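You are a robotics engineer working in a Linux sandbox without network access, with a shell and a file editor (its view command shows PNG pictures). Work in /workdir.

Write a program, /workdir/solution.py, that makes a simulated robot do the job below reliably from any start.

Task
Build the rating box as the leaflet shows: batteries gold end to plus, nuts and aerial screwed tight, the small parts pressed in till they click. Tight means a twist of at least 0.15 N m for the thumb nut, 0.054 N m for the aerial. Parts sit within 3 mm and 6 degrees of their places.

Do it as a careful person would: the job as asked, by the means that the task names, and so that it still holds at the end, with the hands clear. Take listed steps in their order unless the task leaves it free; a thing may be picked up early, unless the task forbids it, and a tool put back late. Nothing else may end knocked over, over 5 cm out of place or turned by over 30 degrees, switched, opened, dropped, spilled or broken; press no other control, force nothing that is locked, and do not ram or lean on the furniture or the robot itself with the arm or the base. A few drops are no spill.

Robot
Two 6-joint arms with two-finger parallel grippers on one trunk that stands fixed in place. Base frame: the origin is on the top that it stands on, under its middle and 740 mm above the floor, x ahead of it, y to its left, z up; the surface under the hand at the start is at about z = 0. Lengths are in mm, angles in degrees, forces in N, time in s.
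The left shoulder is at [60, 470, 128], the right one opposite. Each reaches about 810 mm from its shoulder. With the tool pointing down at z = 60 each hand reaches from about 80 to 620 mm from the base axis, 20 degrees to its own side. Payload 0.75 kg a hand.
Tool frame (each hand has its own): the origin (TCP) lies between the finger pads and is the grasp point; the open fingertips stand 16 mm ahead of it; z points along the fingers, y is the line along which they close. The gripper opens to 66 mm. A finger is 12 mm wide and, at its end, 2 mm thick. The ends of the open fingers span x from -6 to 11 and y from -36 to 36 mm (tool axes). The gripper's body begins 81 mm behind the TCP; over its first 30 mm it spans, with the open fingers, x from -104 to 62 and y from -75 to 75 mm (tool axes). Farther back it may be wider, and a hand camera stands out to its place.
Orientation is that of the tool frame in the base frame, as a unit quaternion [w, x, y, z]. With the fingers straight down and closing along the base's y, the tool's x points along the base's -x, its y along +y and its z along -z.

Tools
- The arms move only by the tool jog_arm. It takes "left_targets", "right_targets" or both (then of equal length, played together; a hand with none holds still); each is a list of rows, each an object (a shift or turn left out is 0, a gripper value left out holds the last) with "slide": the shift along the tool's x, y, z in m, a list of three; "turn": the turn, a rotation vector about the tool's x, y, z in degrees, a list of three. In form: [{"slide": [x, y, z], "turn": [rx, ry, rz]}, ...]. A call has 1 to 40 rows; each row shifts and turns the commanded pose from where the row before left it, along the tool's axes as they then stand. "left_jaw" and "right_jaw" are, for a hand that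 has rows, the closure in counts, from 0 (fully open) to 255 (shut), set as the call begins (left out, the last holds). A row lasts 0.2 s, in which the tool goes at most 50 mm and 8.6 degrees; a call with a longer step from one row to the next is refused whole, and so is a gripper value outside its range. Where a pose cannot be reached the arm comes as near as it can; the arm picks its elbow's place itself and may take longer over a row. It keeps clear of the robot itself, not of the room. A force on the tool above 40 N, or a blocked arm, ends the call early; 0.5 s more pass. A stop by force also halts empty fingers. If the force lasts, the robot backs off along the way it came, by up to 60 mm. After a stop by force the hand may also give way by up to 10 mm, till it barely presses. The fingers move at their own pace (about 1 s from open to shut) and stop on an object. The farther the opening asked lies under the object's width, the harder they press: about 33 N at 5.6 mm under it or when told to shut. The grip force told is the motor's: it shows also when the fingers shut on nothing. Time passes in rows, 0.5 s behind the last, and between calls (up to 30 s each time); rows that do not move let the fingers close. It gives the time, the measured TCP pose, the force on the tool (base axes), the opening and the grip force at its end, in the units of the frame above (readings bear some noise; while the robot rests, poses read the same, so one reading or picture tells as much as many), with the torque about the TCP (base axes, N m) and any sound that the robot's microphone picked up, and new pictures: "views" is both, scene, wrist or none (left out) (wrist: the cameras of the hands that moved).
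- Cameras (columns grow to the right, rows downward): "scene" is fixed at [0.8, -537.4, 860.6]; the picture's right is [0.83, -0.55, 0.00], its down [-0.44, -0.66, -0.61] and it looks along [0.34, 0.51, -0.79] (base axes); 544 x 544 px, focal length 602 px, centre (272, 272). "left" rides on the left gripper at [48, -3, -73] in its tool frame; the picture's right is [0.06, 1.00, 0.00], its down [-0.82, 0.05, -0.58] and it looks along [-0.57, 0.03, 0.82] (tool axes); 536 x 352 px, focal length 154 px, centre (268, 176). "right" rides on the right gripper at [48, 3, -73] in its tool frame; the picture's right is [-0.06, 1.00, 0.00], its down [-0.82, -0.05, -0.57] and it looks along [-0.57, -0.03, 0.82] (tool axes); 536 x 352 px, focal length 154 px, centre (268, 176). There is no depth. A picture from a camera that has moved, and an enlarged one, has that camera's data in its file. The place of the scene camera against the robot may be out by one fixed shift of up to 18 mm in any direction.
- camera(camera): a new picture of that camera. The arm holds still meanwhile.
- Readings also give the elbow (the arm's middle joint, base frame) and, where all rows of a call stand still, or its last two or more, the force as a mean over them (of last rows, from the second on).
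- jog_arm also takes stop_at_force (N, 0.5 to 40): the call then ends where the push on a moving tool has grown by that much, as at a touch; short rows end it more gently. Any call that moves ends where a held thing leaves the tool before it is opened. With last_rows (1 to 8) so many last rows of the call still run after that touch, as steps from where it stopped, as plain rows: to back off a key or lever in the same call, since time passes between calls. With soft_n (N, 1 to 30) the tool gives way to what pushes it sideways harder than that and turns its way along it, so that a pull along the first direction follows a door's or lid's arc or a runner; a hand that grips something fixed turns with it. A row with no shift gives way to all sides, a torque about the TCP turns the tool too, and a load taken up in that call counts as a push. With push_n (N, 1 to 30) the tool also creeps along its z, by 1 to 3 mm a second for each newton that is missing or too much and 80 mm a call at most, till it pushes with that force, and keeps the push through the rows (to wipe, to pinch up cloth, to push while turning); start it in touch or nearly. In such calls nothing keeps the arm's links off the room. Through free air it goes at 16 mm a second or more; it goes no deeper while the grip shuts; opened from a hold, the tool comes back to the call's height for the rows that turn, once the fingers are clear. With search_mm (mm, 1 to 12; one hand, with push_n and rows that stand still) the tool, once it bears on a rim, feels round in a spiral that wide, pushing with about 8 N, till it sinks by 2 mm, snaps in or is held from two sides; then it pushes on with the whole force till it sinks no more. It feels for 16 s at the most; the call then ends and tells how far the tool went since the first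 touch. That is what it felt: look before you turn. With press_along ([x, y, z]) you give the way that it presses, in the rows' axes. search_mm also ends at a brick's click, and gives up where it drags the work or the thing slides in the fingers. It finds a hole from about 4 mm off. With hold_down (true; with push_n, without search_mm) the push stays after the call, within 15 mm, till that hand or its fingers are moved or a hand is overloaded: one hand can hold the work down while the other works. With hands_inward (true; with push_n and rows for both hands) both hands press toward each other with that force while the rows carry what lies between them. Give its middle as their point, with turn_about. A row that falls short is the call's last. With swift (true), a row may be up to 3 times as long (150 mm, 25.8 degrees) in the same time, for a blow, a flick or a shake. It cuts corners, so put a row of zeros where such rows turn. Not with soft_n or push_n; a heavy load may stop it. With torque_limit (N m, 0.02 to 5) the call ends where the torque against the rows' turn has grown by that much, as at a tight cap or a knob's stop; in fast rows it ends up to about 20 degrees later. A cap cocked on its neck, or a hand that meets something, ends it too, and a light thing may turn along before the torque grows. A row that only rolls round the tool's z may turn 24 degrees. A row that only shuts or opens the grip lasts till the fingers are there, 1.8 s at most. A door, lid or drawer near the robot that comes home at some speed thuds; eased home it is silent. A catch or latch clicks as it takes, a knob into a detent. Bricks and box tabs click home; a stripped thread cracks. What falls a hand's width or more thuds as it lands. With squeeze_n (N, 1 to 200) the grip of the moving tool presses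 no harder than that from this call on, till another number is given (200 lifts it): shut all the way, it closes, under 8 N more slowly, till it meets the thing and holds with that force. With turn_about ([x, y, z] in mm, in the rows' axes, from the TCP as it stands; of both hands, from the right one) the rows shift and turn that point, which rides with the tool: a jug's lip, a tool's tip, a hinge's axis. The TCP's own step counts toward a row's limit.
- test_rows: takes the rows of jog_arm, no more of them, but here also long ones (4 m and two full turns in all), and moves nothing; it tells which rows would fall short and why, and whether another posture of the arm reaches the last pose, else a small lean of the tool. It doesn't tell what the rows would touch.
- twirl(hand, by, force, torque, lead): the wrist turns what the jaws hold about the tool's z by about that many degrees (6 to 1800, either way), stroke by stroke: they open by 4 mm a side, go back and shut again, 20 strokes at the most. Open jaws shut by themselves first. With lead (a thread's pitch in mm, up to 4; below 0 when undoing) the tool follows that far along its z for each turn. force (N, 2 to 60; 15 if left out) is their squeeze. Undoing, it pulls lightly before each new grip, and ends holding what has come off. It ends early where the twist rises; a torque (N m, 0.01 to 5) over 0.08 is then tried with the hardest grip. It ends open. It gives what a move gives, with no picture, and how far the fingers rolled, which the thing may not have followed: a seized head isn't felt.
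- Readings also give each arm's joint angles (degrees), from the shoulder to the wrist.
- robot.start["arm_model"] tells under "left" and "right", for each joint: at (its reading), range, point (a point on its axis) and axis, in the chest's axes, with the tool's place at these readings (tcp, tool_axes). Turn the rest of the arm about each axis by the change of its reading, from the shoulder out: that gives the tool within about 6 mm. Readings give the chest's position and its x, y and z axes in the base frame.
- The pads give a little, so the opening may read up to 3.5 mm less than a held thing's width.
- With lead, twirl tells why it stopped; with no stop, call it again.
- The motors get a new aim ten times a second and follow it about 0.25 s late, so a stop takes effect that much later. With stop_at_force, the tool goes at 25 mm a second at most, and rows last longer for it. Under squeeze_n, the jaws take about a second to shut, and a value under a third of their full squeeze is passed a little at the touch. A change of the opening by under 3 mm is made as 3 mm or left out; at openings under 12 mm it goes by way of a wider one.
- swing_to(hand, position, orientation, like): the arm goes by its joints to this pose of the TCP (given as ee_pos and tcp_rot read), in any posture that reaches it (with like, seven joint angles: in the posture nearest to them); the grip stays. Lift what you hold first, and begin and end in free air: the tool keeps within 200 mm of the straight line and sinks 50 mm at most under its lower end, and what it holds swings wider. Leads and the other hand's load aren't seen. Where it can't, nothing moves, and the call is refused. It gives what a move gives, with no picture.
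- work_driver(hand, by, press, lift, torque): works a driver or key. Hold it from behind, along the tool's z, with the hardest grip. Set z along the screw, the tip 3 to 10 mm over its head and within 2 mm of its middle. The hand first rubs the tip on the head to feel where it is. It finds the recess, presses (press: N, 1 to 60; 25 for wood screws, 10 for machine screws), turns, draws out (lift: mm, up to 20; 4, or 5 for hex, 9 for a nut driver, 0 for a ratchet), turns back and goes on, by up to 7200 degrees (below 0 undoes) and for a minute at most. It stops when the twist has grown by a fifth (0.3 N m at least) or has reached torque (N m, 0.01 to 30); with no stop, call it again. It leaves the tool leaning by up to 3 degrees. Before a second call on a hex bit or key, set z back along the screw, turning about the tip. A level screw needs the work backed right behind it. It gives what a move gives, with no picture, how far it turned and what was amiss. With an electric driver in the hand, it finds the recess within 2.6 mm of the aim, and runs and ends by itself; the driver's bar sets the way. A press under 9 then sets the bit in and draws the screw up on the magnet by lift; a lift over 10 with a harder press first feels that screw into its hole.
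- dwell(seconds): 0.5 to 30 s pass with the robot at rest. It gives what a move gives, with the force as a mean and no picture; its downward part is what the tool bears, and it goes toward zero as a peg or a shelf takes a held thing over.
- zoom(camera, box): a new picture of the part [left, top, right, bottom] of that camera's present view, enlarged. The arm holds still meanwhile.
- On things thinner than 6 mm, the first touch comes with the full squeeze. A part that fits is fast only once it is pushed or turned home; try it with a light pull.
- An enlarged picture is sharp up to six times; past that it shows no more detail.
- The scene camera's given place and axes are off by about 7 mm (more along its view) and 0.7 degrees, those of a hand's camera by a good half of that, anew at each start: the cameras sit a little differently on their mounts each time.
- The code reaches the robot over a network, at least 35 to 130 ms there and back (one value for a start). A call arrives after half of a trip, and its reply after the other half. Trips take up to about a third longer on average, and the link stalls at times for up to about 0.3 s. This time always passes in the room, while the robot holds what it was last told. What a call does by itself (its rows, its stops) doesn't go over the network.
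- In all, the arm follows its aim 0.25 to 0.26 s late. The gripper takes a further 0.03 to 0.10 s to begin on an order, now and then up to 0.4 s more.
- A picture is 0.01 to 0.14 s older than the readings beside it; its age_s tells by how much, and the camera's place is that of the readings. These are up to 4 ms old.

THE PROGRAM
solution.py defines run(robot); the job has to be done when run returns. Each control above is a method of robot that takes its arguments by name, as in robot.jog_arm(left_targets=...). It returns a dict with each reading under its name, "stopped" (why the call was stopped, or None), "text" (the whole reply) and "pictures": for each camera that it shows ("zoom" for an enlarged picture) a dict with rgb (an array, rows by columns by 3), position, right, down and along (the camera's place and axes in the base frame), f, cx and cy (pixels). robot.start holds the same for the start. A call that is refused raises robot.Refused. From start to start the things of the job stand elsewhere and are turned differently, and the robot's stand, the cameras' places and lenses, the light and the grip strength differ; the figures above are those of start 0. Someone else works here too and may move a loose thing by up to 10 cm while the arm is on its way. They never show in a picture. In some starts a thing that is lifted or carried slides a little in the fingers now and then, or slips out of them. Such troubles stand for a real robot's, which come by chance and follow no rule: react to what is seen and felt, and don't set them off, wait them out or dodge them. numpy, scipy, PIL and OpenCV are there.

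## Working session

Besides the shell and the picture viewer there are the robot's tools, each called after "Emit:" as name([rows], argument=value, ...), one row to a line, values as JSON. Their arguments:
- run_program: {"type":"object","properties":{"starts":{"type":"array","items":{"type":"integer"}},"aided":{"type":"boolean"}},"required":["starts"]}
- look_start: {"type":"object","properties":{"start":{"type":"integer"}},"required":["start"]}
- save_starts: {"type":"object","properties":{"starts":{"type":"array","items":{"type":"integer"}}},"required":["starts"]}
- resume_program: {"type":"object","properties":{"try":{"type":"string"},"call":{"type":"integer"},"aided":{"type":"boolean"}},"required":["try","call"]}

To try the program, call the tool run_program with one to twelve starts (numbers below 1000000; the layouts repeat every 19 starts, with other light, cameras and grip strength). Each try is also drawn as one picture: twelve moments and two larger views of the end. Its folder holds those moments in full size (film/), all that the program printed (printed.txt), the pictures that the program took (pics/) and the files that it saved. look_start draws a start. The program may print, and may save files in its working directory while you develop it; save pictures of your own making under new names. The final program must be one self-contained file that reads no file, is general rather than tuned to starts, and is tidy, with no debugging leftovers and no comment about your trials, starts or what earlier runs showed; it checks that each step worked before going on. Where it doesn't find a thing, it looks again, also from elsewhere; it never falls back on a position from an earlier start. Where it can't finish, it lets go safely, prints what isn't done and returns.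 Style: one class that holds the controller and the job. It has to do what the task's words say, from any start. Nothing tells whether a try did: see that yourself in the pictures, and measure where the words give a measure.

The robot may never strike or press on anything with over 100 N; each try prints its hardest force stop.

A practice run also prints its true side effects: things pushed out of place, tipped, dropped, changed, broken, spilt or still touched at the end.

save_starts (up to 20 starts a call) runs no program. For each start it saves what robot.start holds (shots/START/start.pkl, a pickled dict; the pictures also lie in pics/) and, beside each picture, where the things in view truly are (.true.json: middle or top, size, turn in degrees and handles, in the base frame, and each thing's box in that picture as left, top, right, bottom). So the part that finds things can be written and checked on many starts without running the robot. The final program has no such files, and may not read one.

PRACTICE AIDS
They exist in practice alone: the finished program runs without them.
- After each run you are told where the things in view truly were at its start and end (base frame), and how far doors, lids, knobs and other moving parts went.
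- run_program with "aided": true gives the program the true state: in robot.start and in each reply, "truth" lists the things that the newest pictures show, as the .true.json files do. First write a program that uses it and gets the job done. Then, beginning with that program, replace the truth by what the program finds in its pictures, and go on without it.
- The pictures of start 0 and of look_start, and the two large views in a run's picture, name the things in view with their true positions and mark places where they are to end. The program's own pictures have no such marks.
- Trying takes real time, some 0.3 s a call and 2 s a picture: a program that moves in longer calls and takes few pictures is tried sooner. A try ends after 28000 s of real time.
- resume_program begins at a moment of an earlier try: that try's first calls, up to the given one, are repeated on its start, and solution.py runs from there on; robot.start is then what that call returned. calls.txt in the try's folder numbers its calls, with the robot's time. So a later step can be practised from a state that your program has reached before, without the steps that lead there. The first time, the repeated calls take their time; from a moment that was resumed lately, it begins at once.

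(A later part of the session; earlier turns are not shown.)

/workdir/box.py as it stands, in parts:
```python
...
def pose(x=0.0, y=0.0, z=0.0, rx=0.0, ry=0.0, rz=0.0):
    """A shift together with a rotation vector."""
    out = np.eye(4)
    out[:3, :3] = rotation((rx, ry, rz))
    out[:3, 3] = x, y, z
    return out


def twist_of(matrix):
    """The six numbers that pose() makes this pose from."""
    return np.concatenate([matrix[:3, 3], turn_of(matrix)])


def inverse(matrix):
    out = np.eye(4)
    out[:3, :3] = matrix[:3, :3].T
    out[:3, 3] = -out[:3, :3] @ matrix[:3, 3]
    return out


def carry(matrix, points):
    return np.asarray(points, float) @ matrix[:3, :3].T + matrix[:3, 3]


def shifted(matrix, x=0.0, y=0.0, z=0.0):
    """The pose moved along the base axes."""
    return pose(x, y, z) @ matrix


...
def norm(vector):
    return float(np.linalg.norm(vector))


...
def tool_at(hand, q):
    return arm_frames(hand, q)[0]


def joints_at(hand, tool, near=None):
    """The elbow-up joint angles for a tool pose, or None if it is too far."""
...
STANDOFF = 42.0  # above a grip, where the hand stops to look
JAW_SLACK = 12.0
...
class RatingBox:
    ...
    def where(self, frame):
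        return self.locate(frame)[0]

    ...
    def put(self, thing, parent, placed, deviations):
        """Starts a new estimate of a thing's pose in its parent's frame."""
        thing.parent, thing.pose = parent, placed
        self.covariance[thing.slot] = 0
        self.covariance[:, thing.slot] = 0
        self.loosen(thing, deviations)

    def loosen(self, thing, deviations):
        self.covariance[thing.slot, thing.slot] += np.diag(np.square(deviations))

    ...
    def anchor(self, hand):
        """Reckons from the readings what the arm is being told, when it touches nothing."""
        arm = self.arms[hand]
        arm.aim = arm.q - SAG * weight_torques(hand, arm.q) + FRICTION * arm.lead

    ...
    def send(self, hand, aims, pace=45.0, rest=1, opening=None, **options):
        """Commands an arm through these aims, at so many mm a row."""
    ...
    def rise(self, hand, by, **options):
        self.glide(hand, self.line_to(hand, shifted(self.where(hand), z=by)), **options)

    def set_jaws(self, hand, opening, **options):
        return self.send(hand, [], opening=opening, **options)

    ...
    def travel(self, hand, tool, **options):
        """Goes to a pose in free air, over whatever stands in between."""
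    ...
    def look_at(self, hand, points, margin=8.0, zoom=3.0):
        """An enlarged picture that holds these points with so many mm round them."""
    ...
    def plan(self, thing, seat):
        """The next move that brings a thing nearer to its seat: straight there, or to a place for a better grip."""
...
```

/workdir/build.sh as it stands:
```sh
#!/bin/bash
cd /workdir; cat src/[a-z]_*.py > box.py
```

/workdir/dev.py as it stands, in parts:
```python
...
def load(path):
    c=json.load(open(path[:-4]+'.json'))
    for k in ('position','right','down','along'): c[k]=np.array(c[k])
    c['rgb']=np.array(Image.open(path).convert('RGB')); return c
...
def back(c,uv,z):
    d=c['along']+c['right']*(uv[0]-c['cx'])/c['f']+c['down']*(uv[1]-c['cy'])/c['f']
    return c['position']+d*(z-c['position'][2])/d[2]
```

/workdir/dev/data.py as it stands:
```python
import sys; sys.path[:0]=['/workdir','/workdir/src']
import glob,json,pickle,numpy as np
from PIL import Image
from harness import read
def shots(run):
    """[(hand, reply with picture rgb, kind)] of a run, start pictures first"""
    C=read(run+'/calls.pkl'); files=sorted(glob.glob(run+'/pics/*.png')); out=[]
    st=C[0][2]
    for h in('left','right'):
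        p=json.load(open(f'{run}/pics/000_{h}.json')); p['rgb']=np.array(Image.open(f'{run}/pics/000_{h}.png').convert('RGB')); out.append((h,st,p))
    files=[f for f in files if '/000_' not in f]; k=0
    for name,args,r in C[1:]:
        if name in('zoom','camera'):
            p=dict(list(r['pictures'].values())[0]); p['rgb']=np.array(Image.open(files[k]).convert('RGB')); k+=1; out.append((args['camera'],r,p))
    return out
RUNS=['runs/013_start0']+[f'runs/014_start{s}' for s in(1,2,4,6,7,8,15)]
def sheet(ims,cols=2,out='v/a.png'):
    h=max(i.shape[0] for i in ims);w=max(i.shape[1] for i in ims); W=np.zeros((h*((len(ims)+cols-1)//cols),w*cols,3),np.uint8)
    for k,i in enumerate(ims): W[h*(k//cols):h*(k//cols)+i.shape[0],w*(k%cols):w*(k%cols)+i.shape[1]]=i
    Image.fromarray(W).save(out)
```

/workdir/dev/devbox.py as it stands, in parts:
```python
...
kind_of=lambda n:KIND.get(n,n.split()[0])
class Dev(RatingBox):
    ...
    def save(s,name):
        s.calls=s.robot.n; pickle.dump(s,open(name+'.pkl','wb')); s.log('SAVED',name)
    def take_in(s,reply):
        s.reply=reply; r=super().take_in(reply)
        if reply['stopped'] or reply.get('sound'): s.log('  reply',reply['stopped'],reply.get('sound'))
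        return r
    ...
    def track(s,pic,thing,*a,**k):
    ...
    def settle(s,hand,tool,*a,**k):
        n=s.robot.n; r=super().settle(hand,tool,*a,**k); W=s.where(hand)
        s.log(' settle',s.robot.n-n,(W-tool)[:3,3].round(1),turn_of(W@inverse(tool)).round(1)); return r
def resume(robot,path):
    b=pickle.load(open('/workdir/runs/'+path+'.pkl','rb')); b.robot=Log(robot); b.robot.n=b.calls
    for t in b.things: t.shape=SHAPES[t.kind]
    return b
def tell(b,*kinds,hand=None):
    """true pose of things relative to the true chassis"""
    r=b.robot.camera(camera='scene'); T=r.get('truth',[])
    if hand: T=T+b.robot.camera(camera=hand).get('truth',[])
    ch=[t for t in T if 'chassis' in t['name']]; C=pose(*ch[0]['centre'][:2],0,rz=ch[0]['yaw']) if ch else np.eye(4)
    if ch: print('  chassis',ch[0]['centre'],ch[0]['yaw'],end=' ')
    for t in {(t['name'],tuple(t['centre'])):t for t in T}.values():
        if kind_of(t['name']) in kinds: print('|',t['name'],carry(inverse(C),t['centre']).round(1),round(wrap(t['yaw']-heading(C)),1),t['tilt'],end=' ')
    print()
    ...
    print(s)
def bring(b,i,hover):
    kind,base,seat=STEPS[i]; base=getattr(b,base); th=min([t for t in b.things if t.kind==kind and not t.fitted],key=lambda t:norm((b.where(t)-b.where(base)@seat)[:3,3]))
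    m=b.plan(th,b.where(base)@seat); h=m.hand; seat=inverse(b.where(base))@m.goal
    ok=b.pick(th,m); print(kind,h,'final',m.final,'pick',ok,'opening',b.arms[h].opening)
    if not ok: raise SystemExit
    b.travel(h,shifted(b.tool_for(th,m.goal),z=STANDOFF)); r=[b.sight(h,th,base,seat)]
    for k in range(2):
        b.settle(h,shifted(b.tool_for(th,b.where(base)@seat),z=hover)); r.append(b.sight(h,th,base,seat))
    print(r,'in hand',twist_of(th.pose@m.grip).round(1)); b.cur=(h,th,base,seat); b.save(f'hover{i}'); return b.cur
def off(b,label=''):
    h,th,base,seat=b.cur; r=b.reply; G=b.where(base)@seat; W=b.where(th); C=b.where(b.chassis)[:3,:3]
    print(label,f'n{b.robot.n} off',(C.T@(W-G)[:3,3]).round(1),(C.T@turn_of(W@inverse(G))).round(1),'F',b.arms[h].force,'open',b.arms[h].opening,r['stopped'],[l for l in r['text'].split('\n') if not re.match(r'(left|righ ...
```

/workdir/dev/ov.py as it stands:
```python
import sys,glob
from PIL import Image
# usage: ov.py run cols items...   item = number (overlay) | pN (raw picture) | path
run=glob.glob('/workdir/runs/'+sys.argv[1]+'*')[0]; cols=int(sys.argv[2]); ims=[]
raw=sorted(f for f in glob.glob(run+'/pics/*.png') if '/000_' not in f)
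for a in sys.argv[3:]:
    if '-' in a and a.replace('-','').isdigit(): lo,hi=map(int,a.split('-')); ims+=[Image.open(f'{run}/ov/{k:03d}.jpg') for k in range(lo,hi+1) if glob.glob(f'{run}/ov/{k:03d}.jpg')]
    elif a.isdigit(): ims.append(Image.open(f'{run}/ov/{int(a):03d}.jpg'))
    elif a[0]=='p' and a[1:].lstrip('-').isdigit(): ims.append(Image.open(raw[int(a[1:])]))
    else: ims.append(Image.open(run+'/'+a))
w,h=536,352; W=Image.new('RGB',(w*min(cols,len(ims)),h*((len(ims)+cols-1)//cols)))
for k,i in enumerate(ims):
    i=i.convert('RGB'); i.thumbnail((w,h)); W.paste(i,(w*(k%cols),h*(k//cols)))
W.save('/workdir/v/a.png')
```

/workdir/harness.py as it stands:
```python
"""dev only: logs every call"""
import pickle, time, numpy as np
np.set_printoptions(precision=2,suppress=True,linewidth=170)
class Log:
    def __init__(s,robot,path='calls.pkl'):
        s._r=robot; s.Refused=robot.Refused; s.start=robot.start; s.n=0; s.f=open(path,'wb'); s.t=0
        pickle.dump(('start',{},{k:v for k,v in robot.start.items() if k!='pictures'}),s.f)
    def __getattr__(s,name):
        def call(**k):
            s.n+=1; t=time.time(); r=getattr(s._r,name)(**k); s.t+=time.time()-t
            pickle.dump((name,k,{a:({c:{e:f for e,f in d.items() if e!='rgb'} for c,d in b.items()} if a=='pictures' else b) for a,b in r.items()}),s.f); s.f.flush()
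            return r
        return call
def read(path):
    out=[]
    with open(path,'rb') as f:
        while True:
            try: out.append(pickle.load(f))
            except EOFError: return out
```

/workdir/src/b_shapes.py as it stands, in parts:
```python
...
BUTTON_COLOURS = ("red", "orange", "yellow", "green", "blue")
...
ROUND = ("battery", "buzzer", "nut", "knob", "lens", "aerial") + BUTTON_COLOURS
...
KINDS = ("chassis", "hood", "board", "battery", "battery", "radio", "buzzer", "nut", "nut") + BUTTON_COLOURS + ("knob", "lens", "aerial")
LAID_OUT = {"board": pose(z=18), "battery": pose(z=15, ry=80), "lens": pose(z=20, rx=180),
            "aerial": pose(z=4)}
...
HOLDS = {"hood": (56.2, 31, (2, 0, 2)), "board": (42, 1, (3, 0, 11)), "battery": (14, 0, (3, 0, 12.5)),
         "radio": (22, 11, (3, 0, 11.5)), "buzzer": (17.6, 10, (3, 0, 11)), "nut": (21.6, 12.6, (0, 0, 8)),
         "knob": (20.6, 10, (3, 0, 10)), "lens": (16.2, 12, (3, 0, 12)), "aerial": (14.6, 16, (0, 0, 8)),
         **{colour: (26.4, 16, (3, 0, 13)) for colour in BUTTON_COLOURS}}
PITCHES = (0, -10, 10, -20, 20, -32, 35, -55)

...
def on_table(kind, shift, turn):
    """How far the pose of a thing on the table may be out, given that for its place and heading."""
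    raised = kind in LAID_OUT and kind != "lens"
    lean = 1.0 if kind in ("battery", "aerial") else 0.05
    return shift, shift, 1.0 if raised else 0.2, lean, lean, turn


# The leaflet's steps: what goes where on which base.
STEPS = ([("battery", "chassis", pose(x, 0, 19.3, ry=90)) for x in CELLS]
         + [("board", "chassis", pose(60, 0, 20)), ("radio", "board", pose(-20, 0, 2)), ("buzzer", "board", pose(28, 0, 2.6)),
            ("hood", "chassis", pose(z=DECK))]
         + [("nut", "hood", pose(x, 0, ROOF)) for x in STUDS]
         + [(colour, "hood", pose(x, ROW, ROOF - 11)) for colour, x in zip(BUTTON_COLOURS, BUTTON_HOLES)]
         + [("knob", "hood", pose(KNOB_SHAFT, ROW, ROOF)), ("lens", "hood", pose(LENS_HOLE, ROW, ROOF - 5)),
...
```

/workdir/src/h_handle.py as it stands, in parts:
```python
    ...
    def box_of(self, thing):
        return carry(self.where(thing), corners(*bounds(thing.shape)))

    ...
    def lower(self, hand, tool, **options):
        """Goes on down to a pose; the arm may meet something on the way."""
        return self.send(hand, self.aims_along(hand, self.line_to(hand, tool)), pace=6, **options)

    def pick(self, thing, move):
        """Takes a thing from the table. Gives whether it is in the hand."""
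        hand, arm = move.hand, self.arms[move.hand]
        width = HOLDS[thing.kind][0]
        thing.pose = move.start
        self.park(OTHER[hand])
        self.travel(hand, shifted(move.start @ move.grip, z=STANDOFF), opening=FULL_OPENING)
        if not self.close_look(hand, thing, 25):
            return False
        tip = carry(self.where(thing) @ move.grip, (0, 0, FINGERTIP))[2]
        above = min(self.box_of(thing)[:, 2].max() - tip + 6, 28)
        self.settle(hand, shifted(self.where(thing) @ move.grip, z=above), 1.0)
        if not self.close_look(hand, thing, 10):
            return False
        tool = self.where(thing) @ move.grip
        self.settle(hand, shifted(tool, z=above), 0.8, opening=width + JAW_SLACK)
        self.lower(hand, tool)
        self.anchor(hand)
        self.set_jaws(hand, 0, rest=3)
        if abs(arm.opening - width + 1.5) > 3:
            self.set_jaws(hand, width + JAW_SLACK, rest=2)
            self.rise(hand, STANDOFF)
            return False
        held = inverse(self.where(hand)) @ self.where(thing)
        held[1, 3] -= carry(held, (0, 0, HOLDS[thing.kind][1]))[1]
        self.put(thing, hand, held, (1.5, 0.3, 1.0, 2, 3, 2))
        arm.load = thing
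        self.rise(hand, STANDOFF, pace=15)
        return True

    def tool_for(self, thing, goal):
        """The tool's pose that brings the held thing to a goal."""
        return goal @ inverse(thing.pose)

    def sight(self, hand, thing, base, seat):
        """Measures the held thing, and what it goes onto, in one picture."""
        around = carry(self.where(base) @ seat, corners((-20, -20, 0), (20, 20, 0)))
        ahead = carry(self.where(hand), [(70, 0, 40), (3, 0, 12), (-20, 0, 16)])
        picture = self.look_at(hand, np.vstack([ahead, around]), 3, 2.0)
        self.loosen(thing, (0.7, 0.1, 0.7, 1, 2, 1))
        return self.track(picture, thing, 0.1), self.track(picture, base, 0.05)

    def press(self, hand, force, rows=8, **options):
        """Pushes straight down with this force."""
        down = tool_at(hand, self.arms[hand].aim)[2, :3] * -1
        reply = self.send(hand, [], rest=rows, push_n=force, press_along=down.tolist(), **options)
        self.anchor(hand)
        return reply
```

Emit:
resume_program(try="016_start2", call=36, aided=true)

```text
start 2: the program ran to its end; ended at 102 s after 31 calls; force stops 0; side effects: none; picture: runs/020_start2/film.png
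truly, at the start (base frame, mm): rating box chassis middle [296.0, 46.0, 33.0], turned 90.0 degrees; circuit board middle [232.0, 347.0, 22.0], turned -108.0 degrees; rating box hood middle [393.0, 8.0, 28.0], turned 89.0 degrees; battery middle [373.0, 258.0, 15.0], turned -94.0 degrees; battery middle [423.0, 255.0, 15.0], turned -94.0 degrees; radio module middle [356.0, 328.0, 8.0], turned 180.0 degrees; buzzer middle [468.0, 161.0, 8.0], turned 106.0 degrees; thumb nut middle [134.0, -181.0, 9.0], turned -107.0 degrees; thumb nut middle [282.0, -194.0, 9.0], turned -138.0 degrees; red push button middle [337.0, -233.0, 12.0], turned 146.0 degrees; orange push button middle [92.0, -297.0, 12.0], turned 159.0 degrees; yellow push button middle [410.0, -228.0, 12.0], turned 18.0 degrees; green push button middle [196.0, 2.0, 12.0], turned -51.0 degrees; blue push button middle [503.0, -268.0, 12.0], turned 147.0 degrees; volume knob middle [312.0, -350.0, 9.0], turned 124.0 degrees; lamp lens middle [226.0, -312.0, 10.0], turned 95.0 degrees
truly, at the end (base frame, mm): rating box chassis middle [296.0, 46.0, 33.0], turned 90.0 degrees; circuit board middle [232.0, 347.0, 22.0], turned -108.0 degrees; rating box hood middle [393.0, 8.0, 28.0], turned 89.0 degrees; battery middle [295.0, -62.0, 21.0], turned 90.0 degrees; battery middle [422.0, 255.0, 15.0], turned -94.0 degrees; radio module middle [356.0, 328.0, 8.0], turned 180.0 degrees; buzzer middle [468.0, 161.0, 8.0], turned 106.0 degrees; thumb nut middle [134.0, -181.0, 9.0], turned -107.0 degrees; thumb nut middle [282.0, -194.0, 9.0], turned -138.0 degrees; red push button middle [337.0, -233.0, 12.0], turned 146.0 degrees; orange push button middle [92.0, -297.0, 12.0], turned 159.0 degrees; yellow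 push button middle [410.0, -228.0, 12.0], turned 18.0 degrees; green push button middle [196.0, 2.0, 12.0], turned -51.0 degrees; blue push button middle [503.0, -268.0, 12.0], turned 147.0 degrees; volume knob middle [312.0, -350.0, 9.0], turned 124.0 degrees; lamp lens middle [226.0, -312.0, 10.0], turned 95.0 degrees
battery left final True pick True opening 12.8
[(True, True), (True, True), (True, True)] in hand [ 0.7 -0.1 -1.   0.  -1.2  0.3]
hover n56 off [-0.9 -0.4 14.9] [-0.1 -0.1 -0.1] F [ 0.  -0.9  0.1] open 12.8 None []
  chassis [296.0, 46.0, 33.0] 90.0 | battery [-109.    0.   33.] 0.0 10 | battery [ 209. -126.   15.] 176.0 10 
low8 n58 off [ 0.1 -0.6 12.3] [0.1 0.1 0. ] F [0.8 0.  0.6] open 12.8 None []
low3 n59 off [0.6 0.2 6.9] [ 0.   0.1 -0.1] F [-0.2  1.7  6. ] open 12.8 None []
press8 n60 off [0.6 0.3 6.5] [-0.   0.1 -0.1] F [-1.8  3.3  7.8] open 12.8 None []
press20 n61 off [0.2 0.2 1.6] [-0.4  0.7 -0.1] F [-3.9  8.5 19.3] open 12.8 None ['heard: snap']
seen n62 off [-0.6  0.1  2.3] [-0.9 -2.5 -0.2] F [-3.9  8.5 19.3] open 12.8 None ['heard: snap']
  chassis [296.0, 46.0, 33.0] 90.0 | battery [-109.    1.   21.] 0.0 11 | battery [ 209. -126.   15.] 176.0 10 
  chassis [296.0, 46.0, 33.0] 90.0 | battery [-108.    1.   21.] 0.0 11 | battery [ 209. -126.   15.] 176.0 10
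```

```bash
cd /workdir; grep -v settle runs/020_start2/log.txt | cut -c1-100; grep settle runs/020_start2/log.txt | tr '\n' ' '; python - <<'E'
import sys; sys.path[:0]=['/workdir/dev']
from dims import *
for f in sorted(glob.glob('runs/020*/tr/*battery.pkl')):
    p,W,par=pickle.load(open(f,'rb')); print(f[-15:-12],W[:3,2].round(3),W[2,3].round(1),end='; ')
from harness import read
C=read('runs/020_start2/calls.pkl'); print([k for k in C[25][2] if not k.startswith(('left','right'))],C[25][2].get('heard'))
E
python dev/ov.py 020 2 22 23
```

```text
38  pic17 battery True score 0.81 share 0.89 moved [-3.2  3.2  1.3  3.2  0.3  4. ]
42  pic18 battery True score 0.80 share 0.88 moved [-0.8  0.6  0.9  0.7  0.  -0.1]
49  pic19 battery True score 0.73 share 0.93 moved [-0.  -0.2 -0.  -1.6  0.1  0.6]
49  pic19 chassis True score 0.85 share 0.84 moved [ 0.1 -9.  -1.2 -1.9 -0.1  0.3]
52  pic20 battery True score 0.74 share 0.94 moved [-0.1  0.1  0.2  0.1  0.  -0.5]
52  pic20 chassis True score 0.83 share 0.78 moved [ 0.5  0.1  0.7  0.2 -0.2 -0.1]
56  pic21 battery True score 0.72 share 0.95 moved [-0.   0.1  0.1  0.  -0.  -0.1]
56  pic21 chassis True score 0.86 share 0.79 moved [-0.3  0.   0.1  0.1 -0.  -0. ]
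56 SAVED hover0
62  pic22 battery True score 0.68 share 0.94 moved [-0.1  0.2  0.5  3.1 -0.4 -0.1]
62  pic22 chassis True score 0.84 share 0.73 moved [ 0.2 -0.4  0.1 -0.1 -0.1 -0. ]
41  settle 3 [0.1 0.9 0.2] [-0.   0.  -0.1] 44  settle 2 [ 0.5  0.  -0.8] [-0.3 -0.1 -0.3] 51  settle 2 [ 0.6 -0.4  1.7] [-0.   0.1  0.1] 55  settle 3 [ 0.2  0.4 -1.2] [0.1 0.1 0. ] 017 [-0.08 -0.99  0.11] 14.2; 018 [-0.08 -0.99  0.1 ] 14.3; 019 [ 0.01  1.   -0.02] 65.5; 020 [0.03 1.   0.  ] 37.3; 021 [0.03 1.   0.  ] 34.4; 022 [0.03 1.   0.04] 22.0; ['stopped', 'text', 'time_s', 'chest position', 'chest axes', 'heard', 'truth', 'pictures'] snap
```

View /workdir/v/a.png

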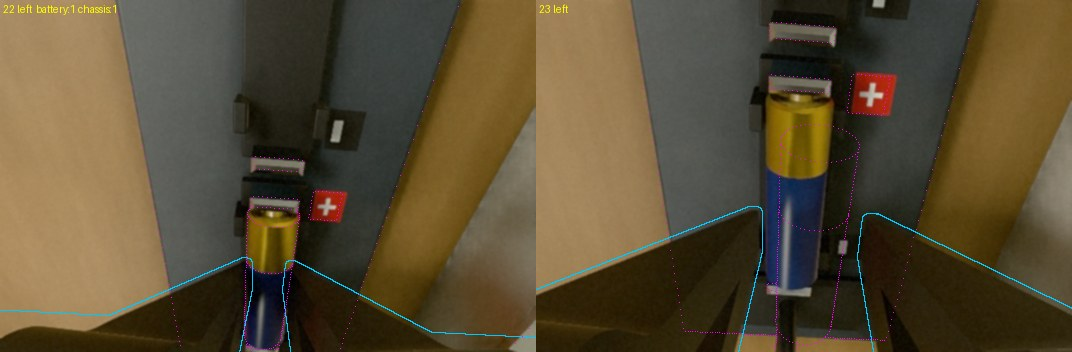

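```bash
cd /workdir; python - <<'E'
s=open('src/b_shapes.py').read()
s=s.replace("pose(z=15, ry=80)","pose(z=15, ry=90)").replace('pose(x, 0, 19.3, ry=90)','pose(x, 0, 20.8, ry=90)')
s=s.replace('lean = 1.0 if kind in ("battery", "aerial") else 0.05','lean = 0.7 if kind in ("battery", "aerial") else 0.05')
s=s.replace("PITCHES =","""# How far above its seat each part first meets its base, and the push that takes it home.
ENTRIES = {"battery": (10.5, 20), "board": (6, 20), "radio": (6, 20), "buzzer": (5.5, 20), "hood": (14, 8), "nut": (11, 4),
           "knob": (11.5, 20), "lens": (5, 20), "aerial": (9.5, 4), **{colour: (11, 20) for colour in BUTTON_COLOURS}}
PITCHES =""")
open('src/b_shapes.py','w').write(s)
s=open('src/h_handle.py').read()
s=s.replace("""        self.lower(hand, tool)
        self.anchor(hand)
""","""        self.sink_to(hand, tool)
""")
s=s.replace("""    def pick(self""","""    def sink_to(self, hand, tool):
        \"\"\"Goes down to a pose's height, making up for what friction holds back.\"\"\"
        self.lower(hand, tool)
        for _ in range(3):
            short = (self.where(hand) - tool)[2, 3]
            if short < 0.8:
                break
            aim = shifted(tool_at(hand, self.arms[hand].aim), z=-short)
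            self.send(hand, [joints_at(hand, aim, self.arms[hand].aim)], pace=3)

    def pick(self""")
s+='''
    def offset(self, thing, base, seat):
        """How far a thing is from its seat: sideways, upward and in angle."""
        placed, goal = self.where(thing), self.where(base) @ seat
        axis = 2 if thing.kind in ROUND else slice(3)
        return norm((placed - goal)[:2, 3]), (placed - goal)[2, 3], math.degrees(np.abs(placed - goal)[:3, axis].max())

    def line_up(self, hand, thing, base, seat):
        """Brings the held thing to just above its seat."""
        hover = ENTRIES[thing.kind][0] + 4
        for _ in range(3):
            self.settle(hand, shifted(self.tool_for(thing, self.where(base) @ seat), z=hover), 0.7)
            self.sight(hand, thing, base, seat)
            if self.offset(thing, base, seat)[0] < 0.9:
                break

    def let_go(self, hand, thing, parent, placed, deviations):
        self.set_jaws(hand, HOLDS[thing.kind][0] + JAW_SLACK / 2 + 2, rest=2)
        self.arms[hand].load = None
        self.put(thing, parent, placed, deviations)
        self.rise(hand, 30, pace=10)
'''
open('src/h_handle.py','w').write(s)
s=open('dev/devbox.py').read()
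s=s.replace("reply.get('sound')","reply.get('heard')")
a=s.index("def bring(");b=s.index("def off(")
s=s[:a]+'''def bring(b,i):
    kind,base,seat=STEPS[i]; base=getattr(b,base); th=min([t for t in b.things if t.kind==kind and not t.fitted],key=lambda t:norm((b.where(t)-b.where(base)@seat)[:3,3]))
    while True:
        m=b.plan(th,b.where(base)@seat); h=m.hand
        ok=b.pick(th,m); print(i,kind,h,'final',m.final,'pick',ok,'opening',b.arms[h].opening,'pic',b.npic)
        if not ok: raise RuntimeError('pick')
        if m.final: break
        b.travel(h,shifted(b.tool_for(th,m.goal),z=STANDOFF)); b.track(b.look_at(h,b.box_of(th)),th,.1)
        b.settle(h,shifted(b.tool_for(th,m.goal),z=8),2); b.press(h,3,4); W=b.where(th); print(' set down',twist_of(inverse(m.goal)@W))
        b.let_go(h,th,None,shifted(m.goal,*(W-m.goal)[:2,3]),on_table(kind,3,3))
    seat=inverse(b.where(base))@m.goal
    b.travel(h,shifted(b.tool_for(th,m.goal),z=STANDOFF)); r=b.sight(h,th,base,seat)
    b.line_up(h,th,base,seat)
    print(r,'in hand',twist_of(th.pose@m.grip).round(1),'pic',b.npic); b.cur=(h,th,base,seat); b.save(f'hover{i}'); return b.cur
def finish(b,i):
    h,th,base,seat=b.cur; b.let_go(h,th,base,seat,(.5,.5,2,1,1,1)); th.fitted=True; b.loosen(b.chassis,(.7,.7,0,0,0,.2))
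    pic=b.look_at(h,b.box_of(th),25,2.5); r=b.track(pic,base,.05),b.track(pic,th,.1); print(' after',r,twist_of(inverse(seat)@th.pose).round(1),'pic',b.npic); tell(b,th.kind); b.save(f'done{i}')
'''+s[b:]
s=s.replace("if kind_of(t['name']) in kinds: print","if kind_of(t['name']) in kinds and abs(carry(inverse(C),t['centre'])[1])<60: print")
open('dev/devbox.py','w').write(s)
E
./build.sh; cat > solution.py <<'E'
import sys; sys.path[:0]=['/workdir/dev']
from devbox import *
def run(robot):
    b=resume(robot,'016_start2/surveyed')
    for t in b.things[3:5]: t.pose=pose(*t.pose[:2,3],15,rz=math.degrees(math.atan2(t.pose[1,2],t.pose[0,2])))@pose(ry=90)
    for i in range(5):
        h,th,base,seat=bring(b,i); off(b,'hover')
        for f in (5,20):
            b.press(h,f); off(b,f'press{f}')
        finish(b,i)
E
```

```text
(no output)
```

Emit:
resume_program(try="016_start2", call=36, aided=true)

```text
start 2: the program ran to its end; ended at 315 s after 125 calls; force stops 0; side effects: none; picture: runs/021_start2/film.png
truly, at the start (base frame, mm): rating box chassis middle [296.0, 46.0, 33.0], turned 90.0 degrees; circuit board middle [232.0, 347.0, 22.0], turned -108.0 degrees; rating box hood middle [393.0, 8.0, 28.0], turned 89.0 degrees; battery middle [373.0, 258.0, 15.0], turned -94.0 degrees; battery middle [423.0, 255.0, 15.0], turned -94.0 degrees; radio module middle [356.0, 328.0, 8.0], turned 180.0 degrees; buzzer middle [468.0, 161.0, 8.0], turned 106.0 degrees; thumb nut middle [134.0, -181.0, 9.0], turned -107.0 degrees; thumb nut middle [282.0, -194.0, 9.0], turned -138.0 degrees; red push button middle [337.0, -233.0, 12.0], turned 146.0 degrees; orange push button middle [92.0, -297.0, 12.0], turned 159.0 degrees; yellow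 push button middle [410.0, -228.0, 12.0], turned 18.0 degrees; green push button middle [196.0, 2.0, 12.0], turned -51.0 degrees; blue push button middle [503.0, -268.0, 12.0], turned 147.0 degrees; volume knob middle [312.0, -350.0, 9.0], turned 124.0 degrees; lamp lens middle [226.0, -312.0, 10.0], turned 95.0 degrees
truly, at the end (base frame, mm): rating box chassis middle [296.0, 46.0, 33.0], turned 90.0 degrees; circuit board middle [296.0, 106.0, 24.0], turned 90.0 degrees; rating box hood middle [393.0, 8.0, 28.0], turned 89.0 degrees; battery middle [295.0, -62.0, 21.0], turned 90.0 degrees; battery middle [296.0, 2.0, 21.0], turned 89.0 degrees; radio module middle [296.0, 82.0, 34.0], turned 89.0 degrees; buzzer middle [296.0, 134.0, 31.0], turned 49.0 degrees; thumb nut middle [134.0, -181.0, 9.0], turned -107.0 degrees; thumb nut middle [282.0, -194.0, 9.0], turned -138.0 degrees; red push button middle [337.0, -233.0, 12.0], turned 146.0 degrees; orange push button middle [92.0, -297.0, 12.0], turned 159.0 degrees; yellow push button middle [410.0, -228.0, 12.0], turned 18.0 degrees; green push button middle [196.0, 2.0, 12.0], turned -51.0 degrees; blue push button middle [503.0, -268.0, 12.0], turned 147.0 degrees; volume knob middle [312.0, -350.0, 9.0], turned 124.0 degrees; lamp lens middle [226.0, -312.0, 10.0], turned 95.0 degrees
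2 -0.3 -0.1 -0.1  0.3] pic 21
hover n56 off [-0.8 -0.2 14.6] [-0.1  0.2 -0.2] F [ 0.7 -0.2  0.6] open 12.8 None []
press5 n57 off [0.1 0.5 5.3] [ 0.2  0.4 -0.2] F [-2.7  4.4  7.3] open 12.8 None []
press20 n58 off [-0.3  0.4 -0.1] [-0.1  0.9 -0.2] F [-4.8  9.8 19.3] open 12.8 None ['heard: snap']
 after (True, True) [ 2.  -0.  -0.3  0.3  0.8  0. ] pic 22
  chassis [296.0, 46.0, 33.0] 90.0 | battery [-108.    1.   21.] 0.0 11 
1 battery left final True pick True opening 12.8 pic 24
(True, True) in hand [ 0.7  0.2 -1.2  0.1 -0.1 -0.9] pic 26
hover n77 off [-0.4 -0.1 12.4] [ 0.  -1.1 -0.1] F [-0.5  0.9  0.2] open 12.8 None []
press5 n78 off [0.4 0.  5.2] [ 0.2 -0.8 -0.1] F [-0.5 -0.5  5.7] open 12.8 None []
press20 n79 off [-0.1  0.1  0.7] [ 0.  -0.4 -0.1] F [-5.5  8.2 19.6] open 12.8 None ['heard: snap']
 after (True, True) [ 0.8 -0.  -0.  -0.1  0.6 -0. ] pic 27
  chassis [296.0, 46.0, 33.0] 90.0 | battery [-108.    1.   21.] 0.0 11 | battery [-44.   0.  21.] -1.0 10 
2 board left final True pick True opening 40.8 pic 29
(True, True) in hand [ 0.2 -0.1 -1.2 -0.3 -0.1 -0.1] pic 33
hover n104 off [-1.  -0.5 10.8] [-0.1 -0.2 -0.3] F [0.1 0.2 0.6] open 40.8 None []
press5 n105 off [ 0.2 -0.2  1.1] [-0.   0.  -0.2] F [-1.9  0.6  6.9] open 40.8 None []
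press20 n106 off [-0.3 -0.4  0.9] [-0.2  0.4 -0.2] F [-3.1  3.8 20.7] open 40.8 None []
 after (True, True) [ 0.1 -0.7  0.9 -0.7 -0.3 -0.1] pic 34
  chassis [296.0, 46.0, 33.0] 90.0 | circuit board [59. -1. 24.] 0.0 0 
3 radio left final True pick True opening 20.9 pic 36
(True, True) in hand [ 0.  -0.3 -1.2 -3.   4.8 -3.2] pic 39
hover n133 off [-0.5 -0.7 10.9] [-1.3 -4.   0.5] F [-0.5  0.4  0.4] open 20.8 None []
press5 n134 off [ 0.4 -0.5  5.6] [-1.1 -3.9  0.5] F [-0.6  0.   3.1] open 20.8 None []
press20 n135 off [-1.6 -0.1  1.6] [-1.5 -3.1  0.5] F [-4.8  6.4 20.7] open 20.8 None []
 after (True, True) [-2.1 -1.1  7.4 -0.6 -2.4  0.6] pic 40
  chassis [296.0, 46.0, 33.0] 90.0 | radio module [36. -1. 34.] -1.0 14 
4 buzzer left final True pick True opening 16.3 pic 42
(True, True) in hand [-1.2  0.2 -0.4  0.9  4.6 -0. ] pic 44
hover n155 off [-0.5 -0.7 10. ] [ 0.4 -0.3 -0.2] F [-0.3 -0.6  1.1] open 16.3 None []
press5 n156 off [0.3 0.1 0.1] [ 0.5 -0.2  0. ] F [-2.9  1.6  7.8] open 16.3 None []
press20 n157 off [-0.5 -0.1 -1.4] [0.3 0.2 0.1] F [-4.5  6.3 20.4] open 16.3 None ['heard: snap']
 after (True, True) [ 0.1  0.1  0.3 -0.1 -0.3 -0. ] pic 45
  chassis [296.0, 46.0, 33.0] 90.0 | buzzer [88.  0. 31.] -41.0 0
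```

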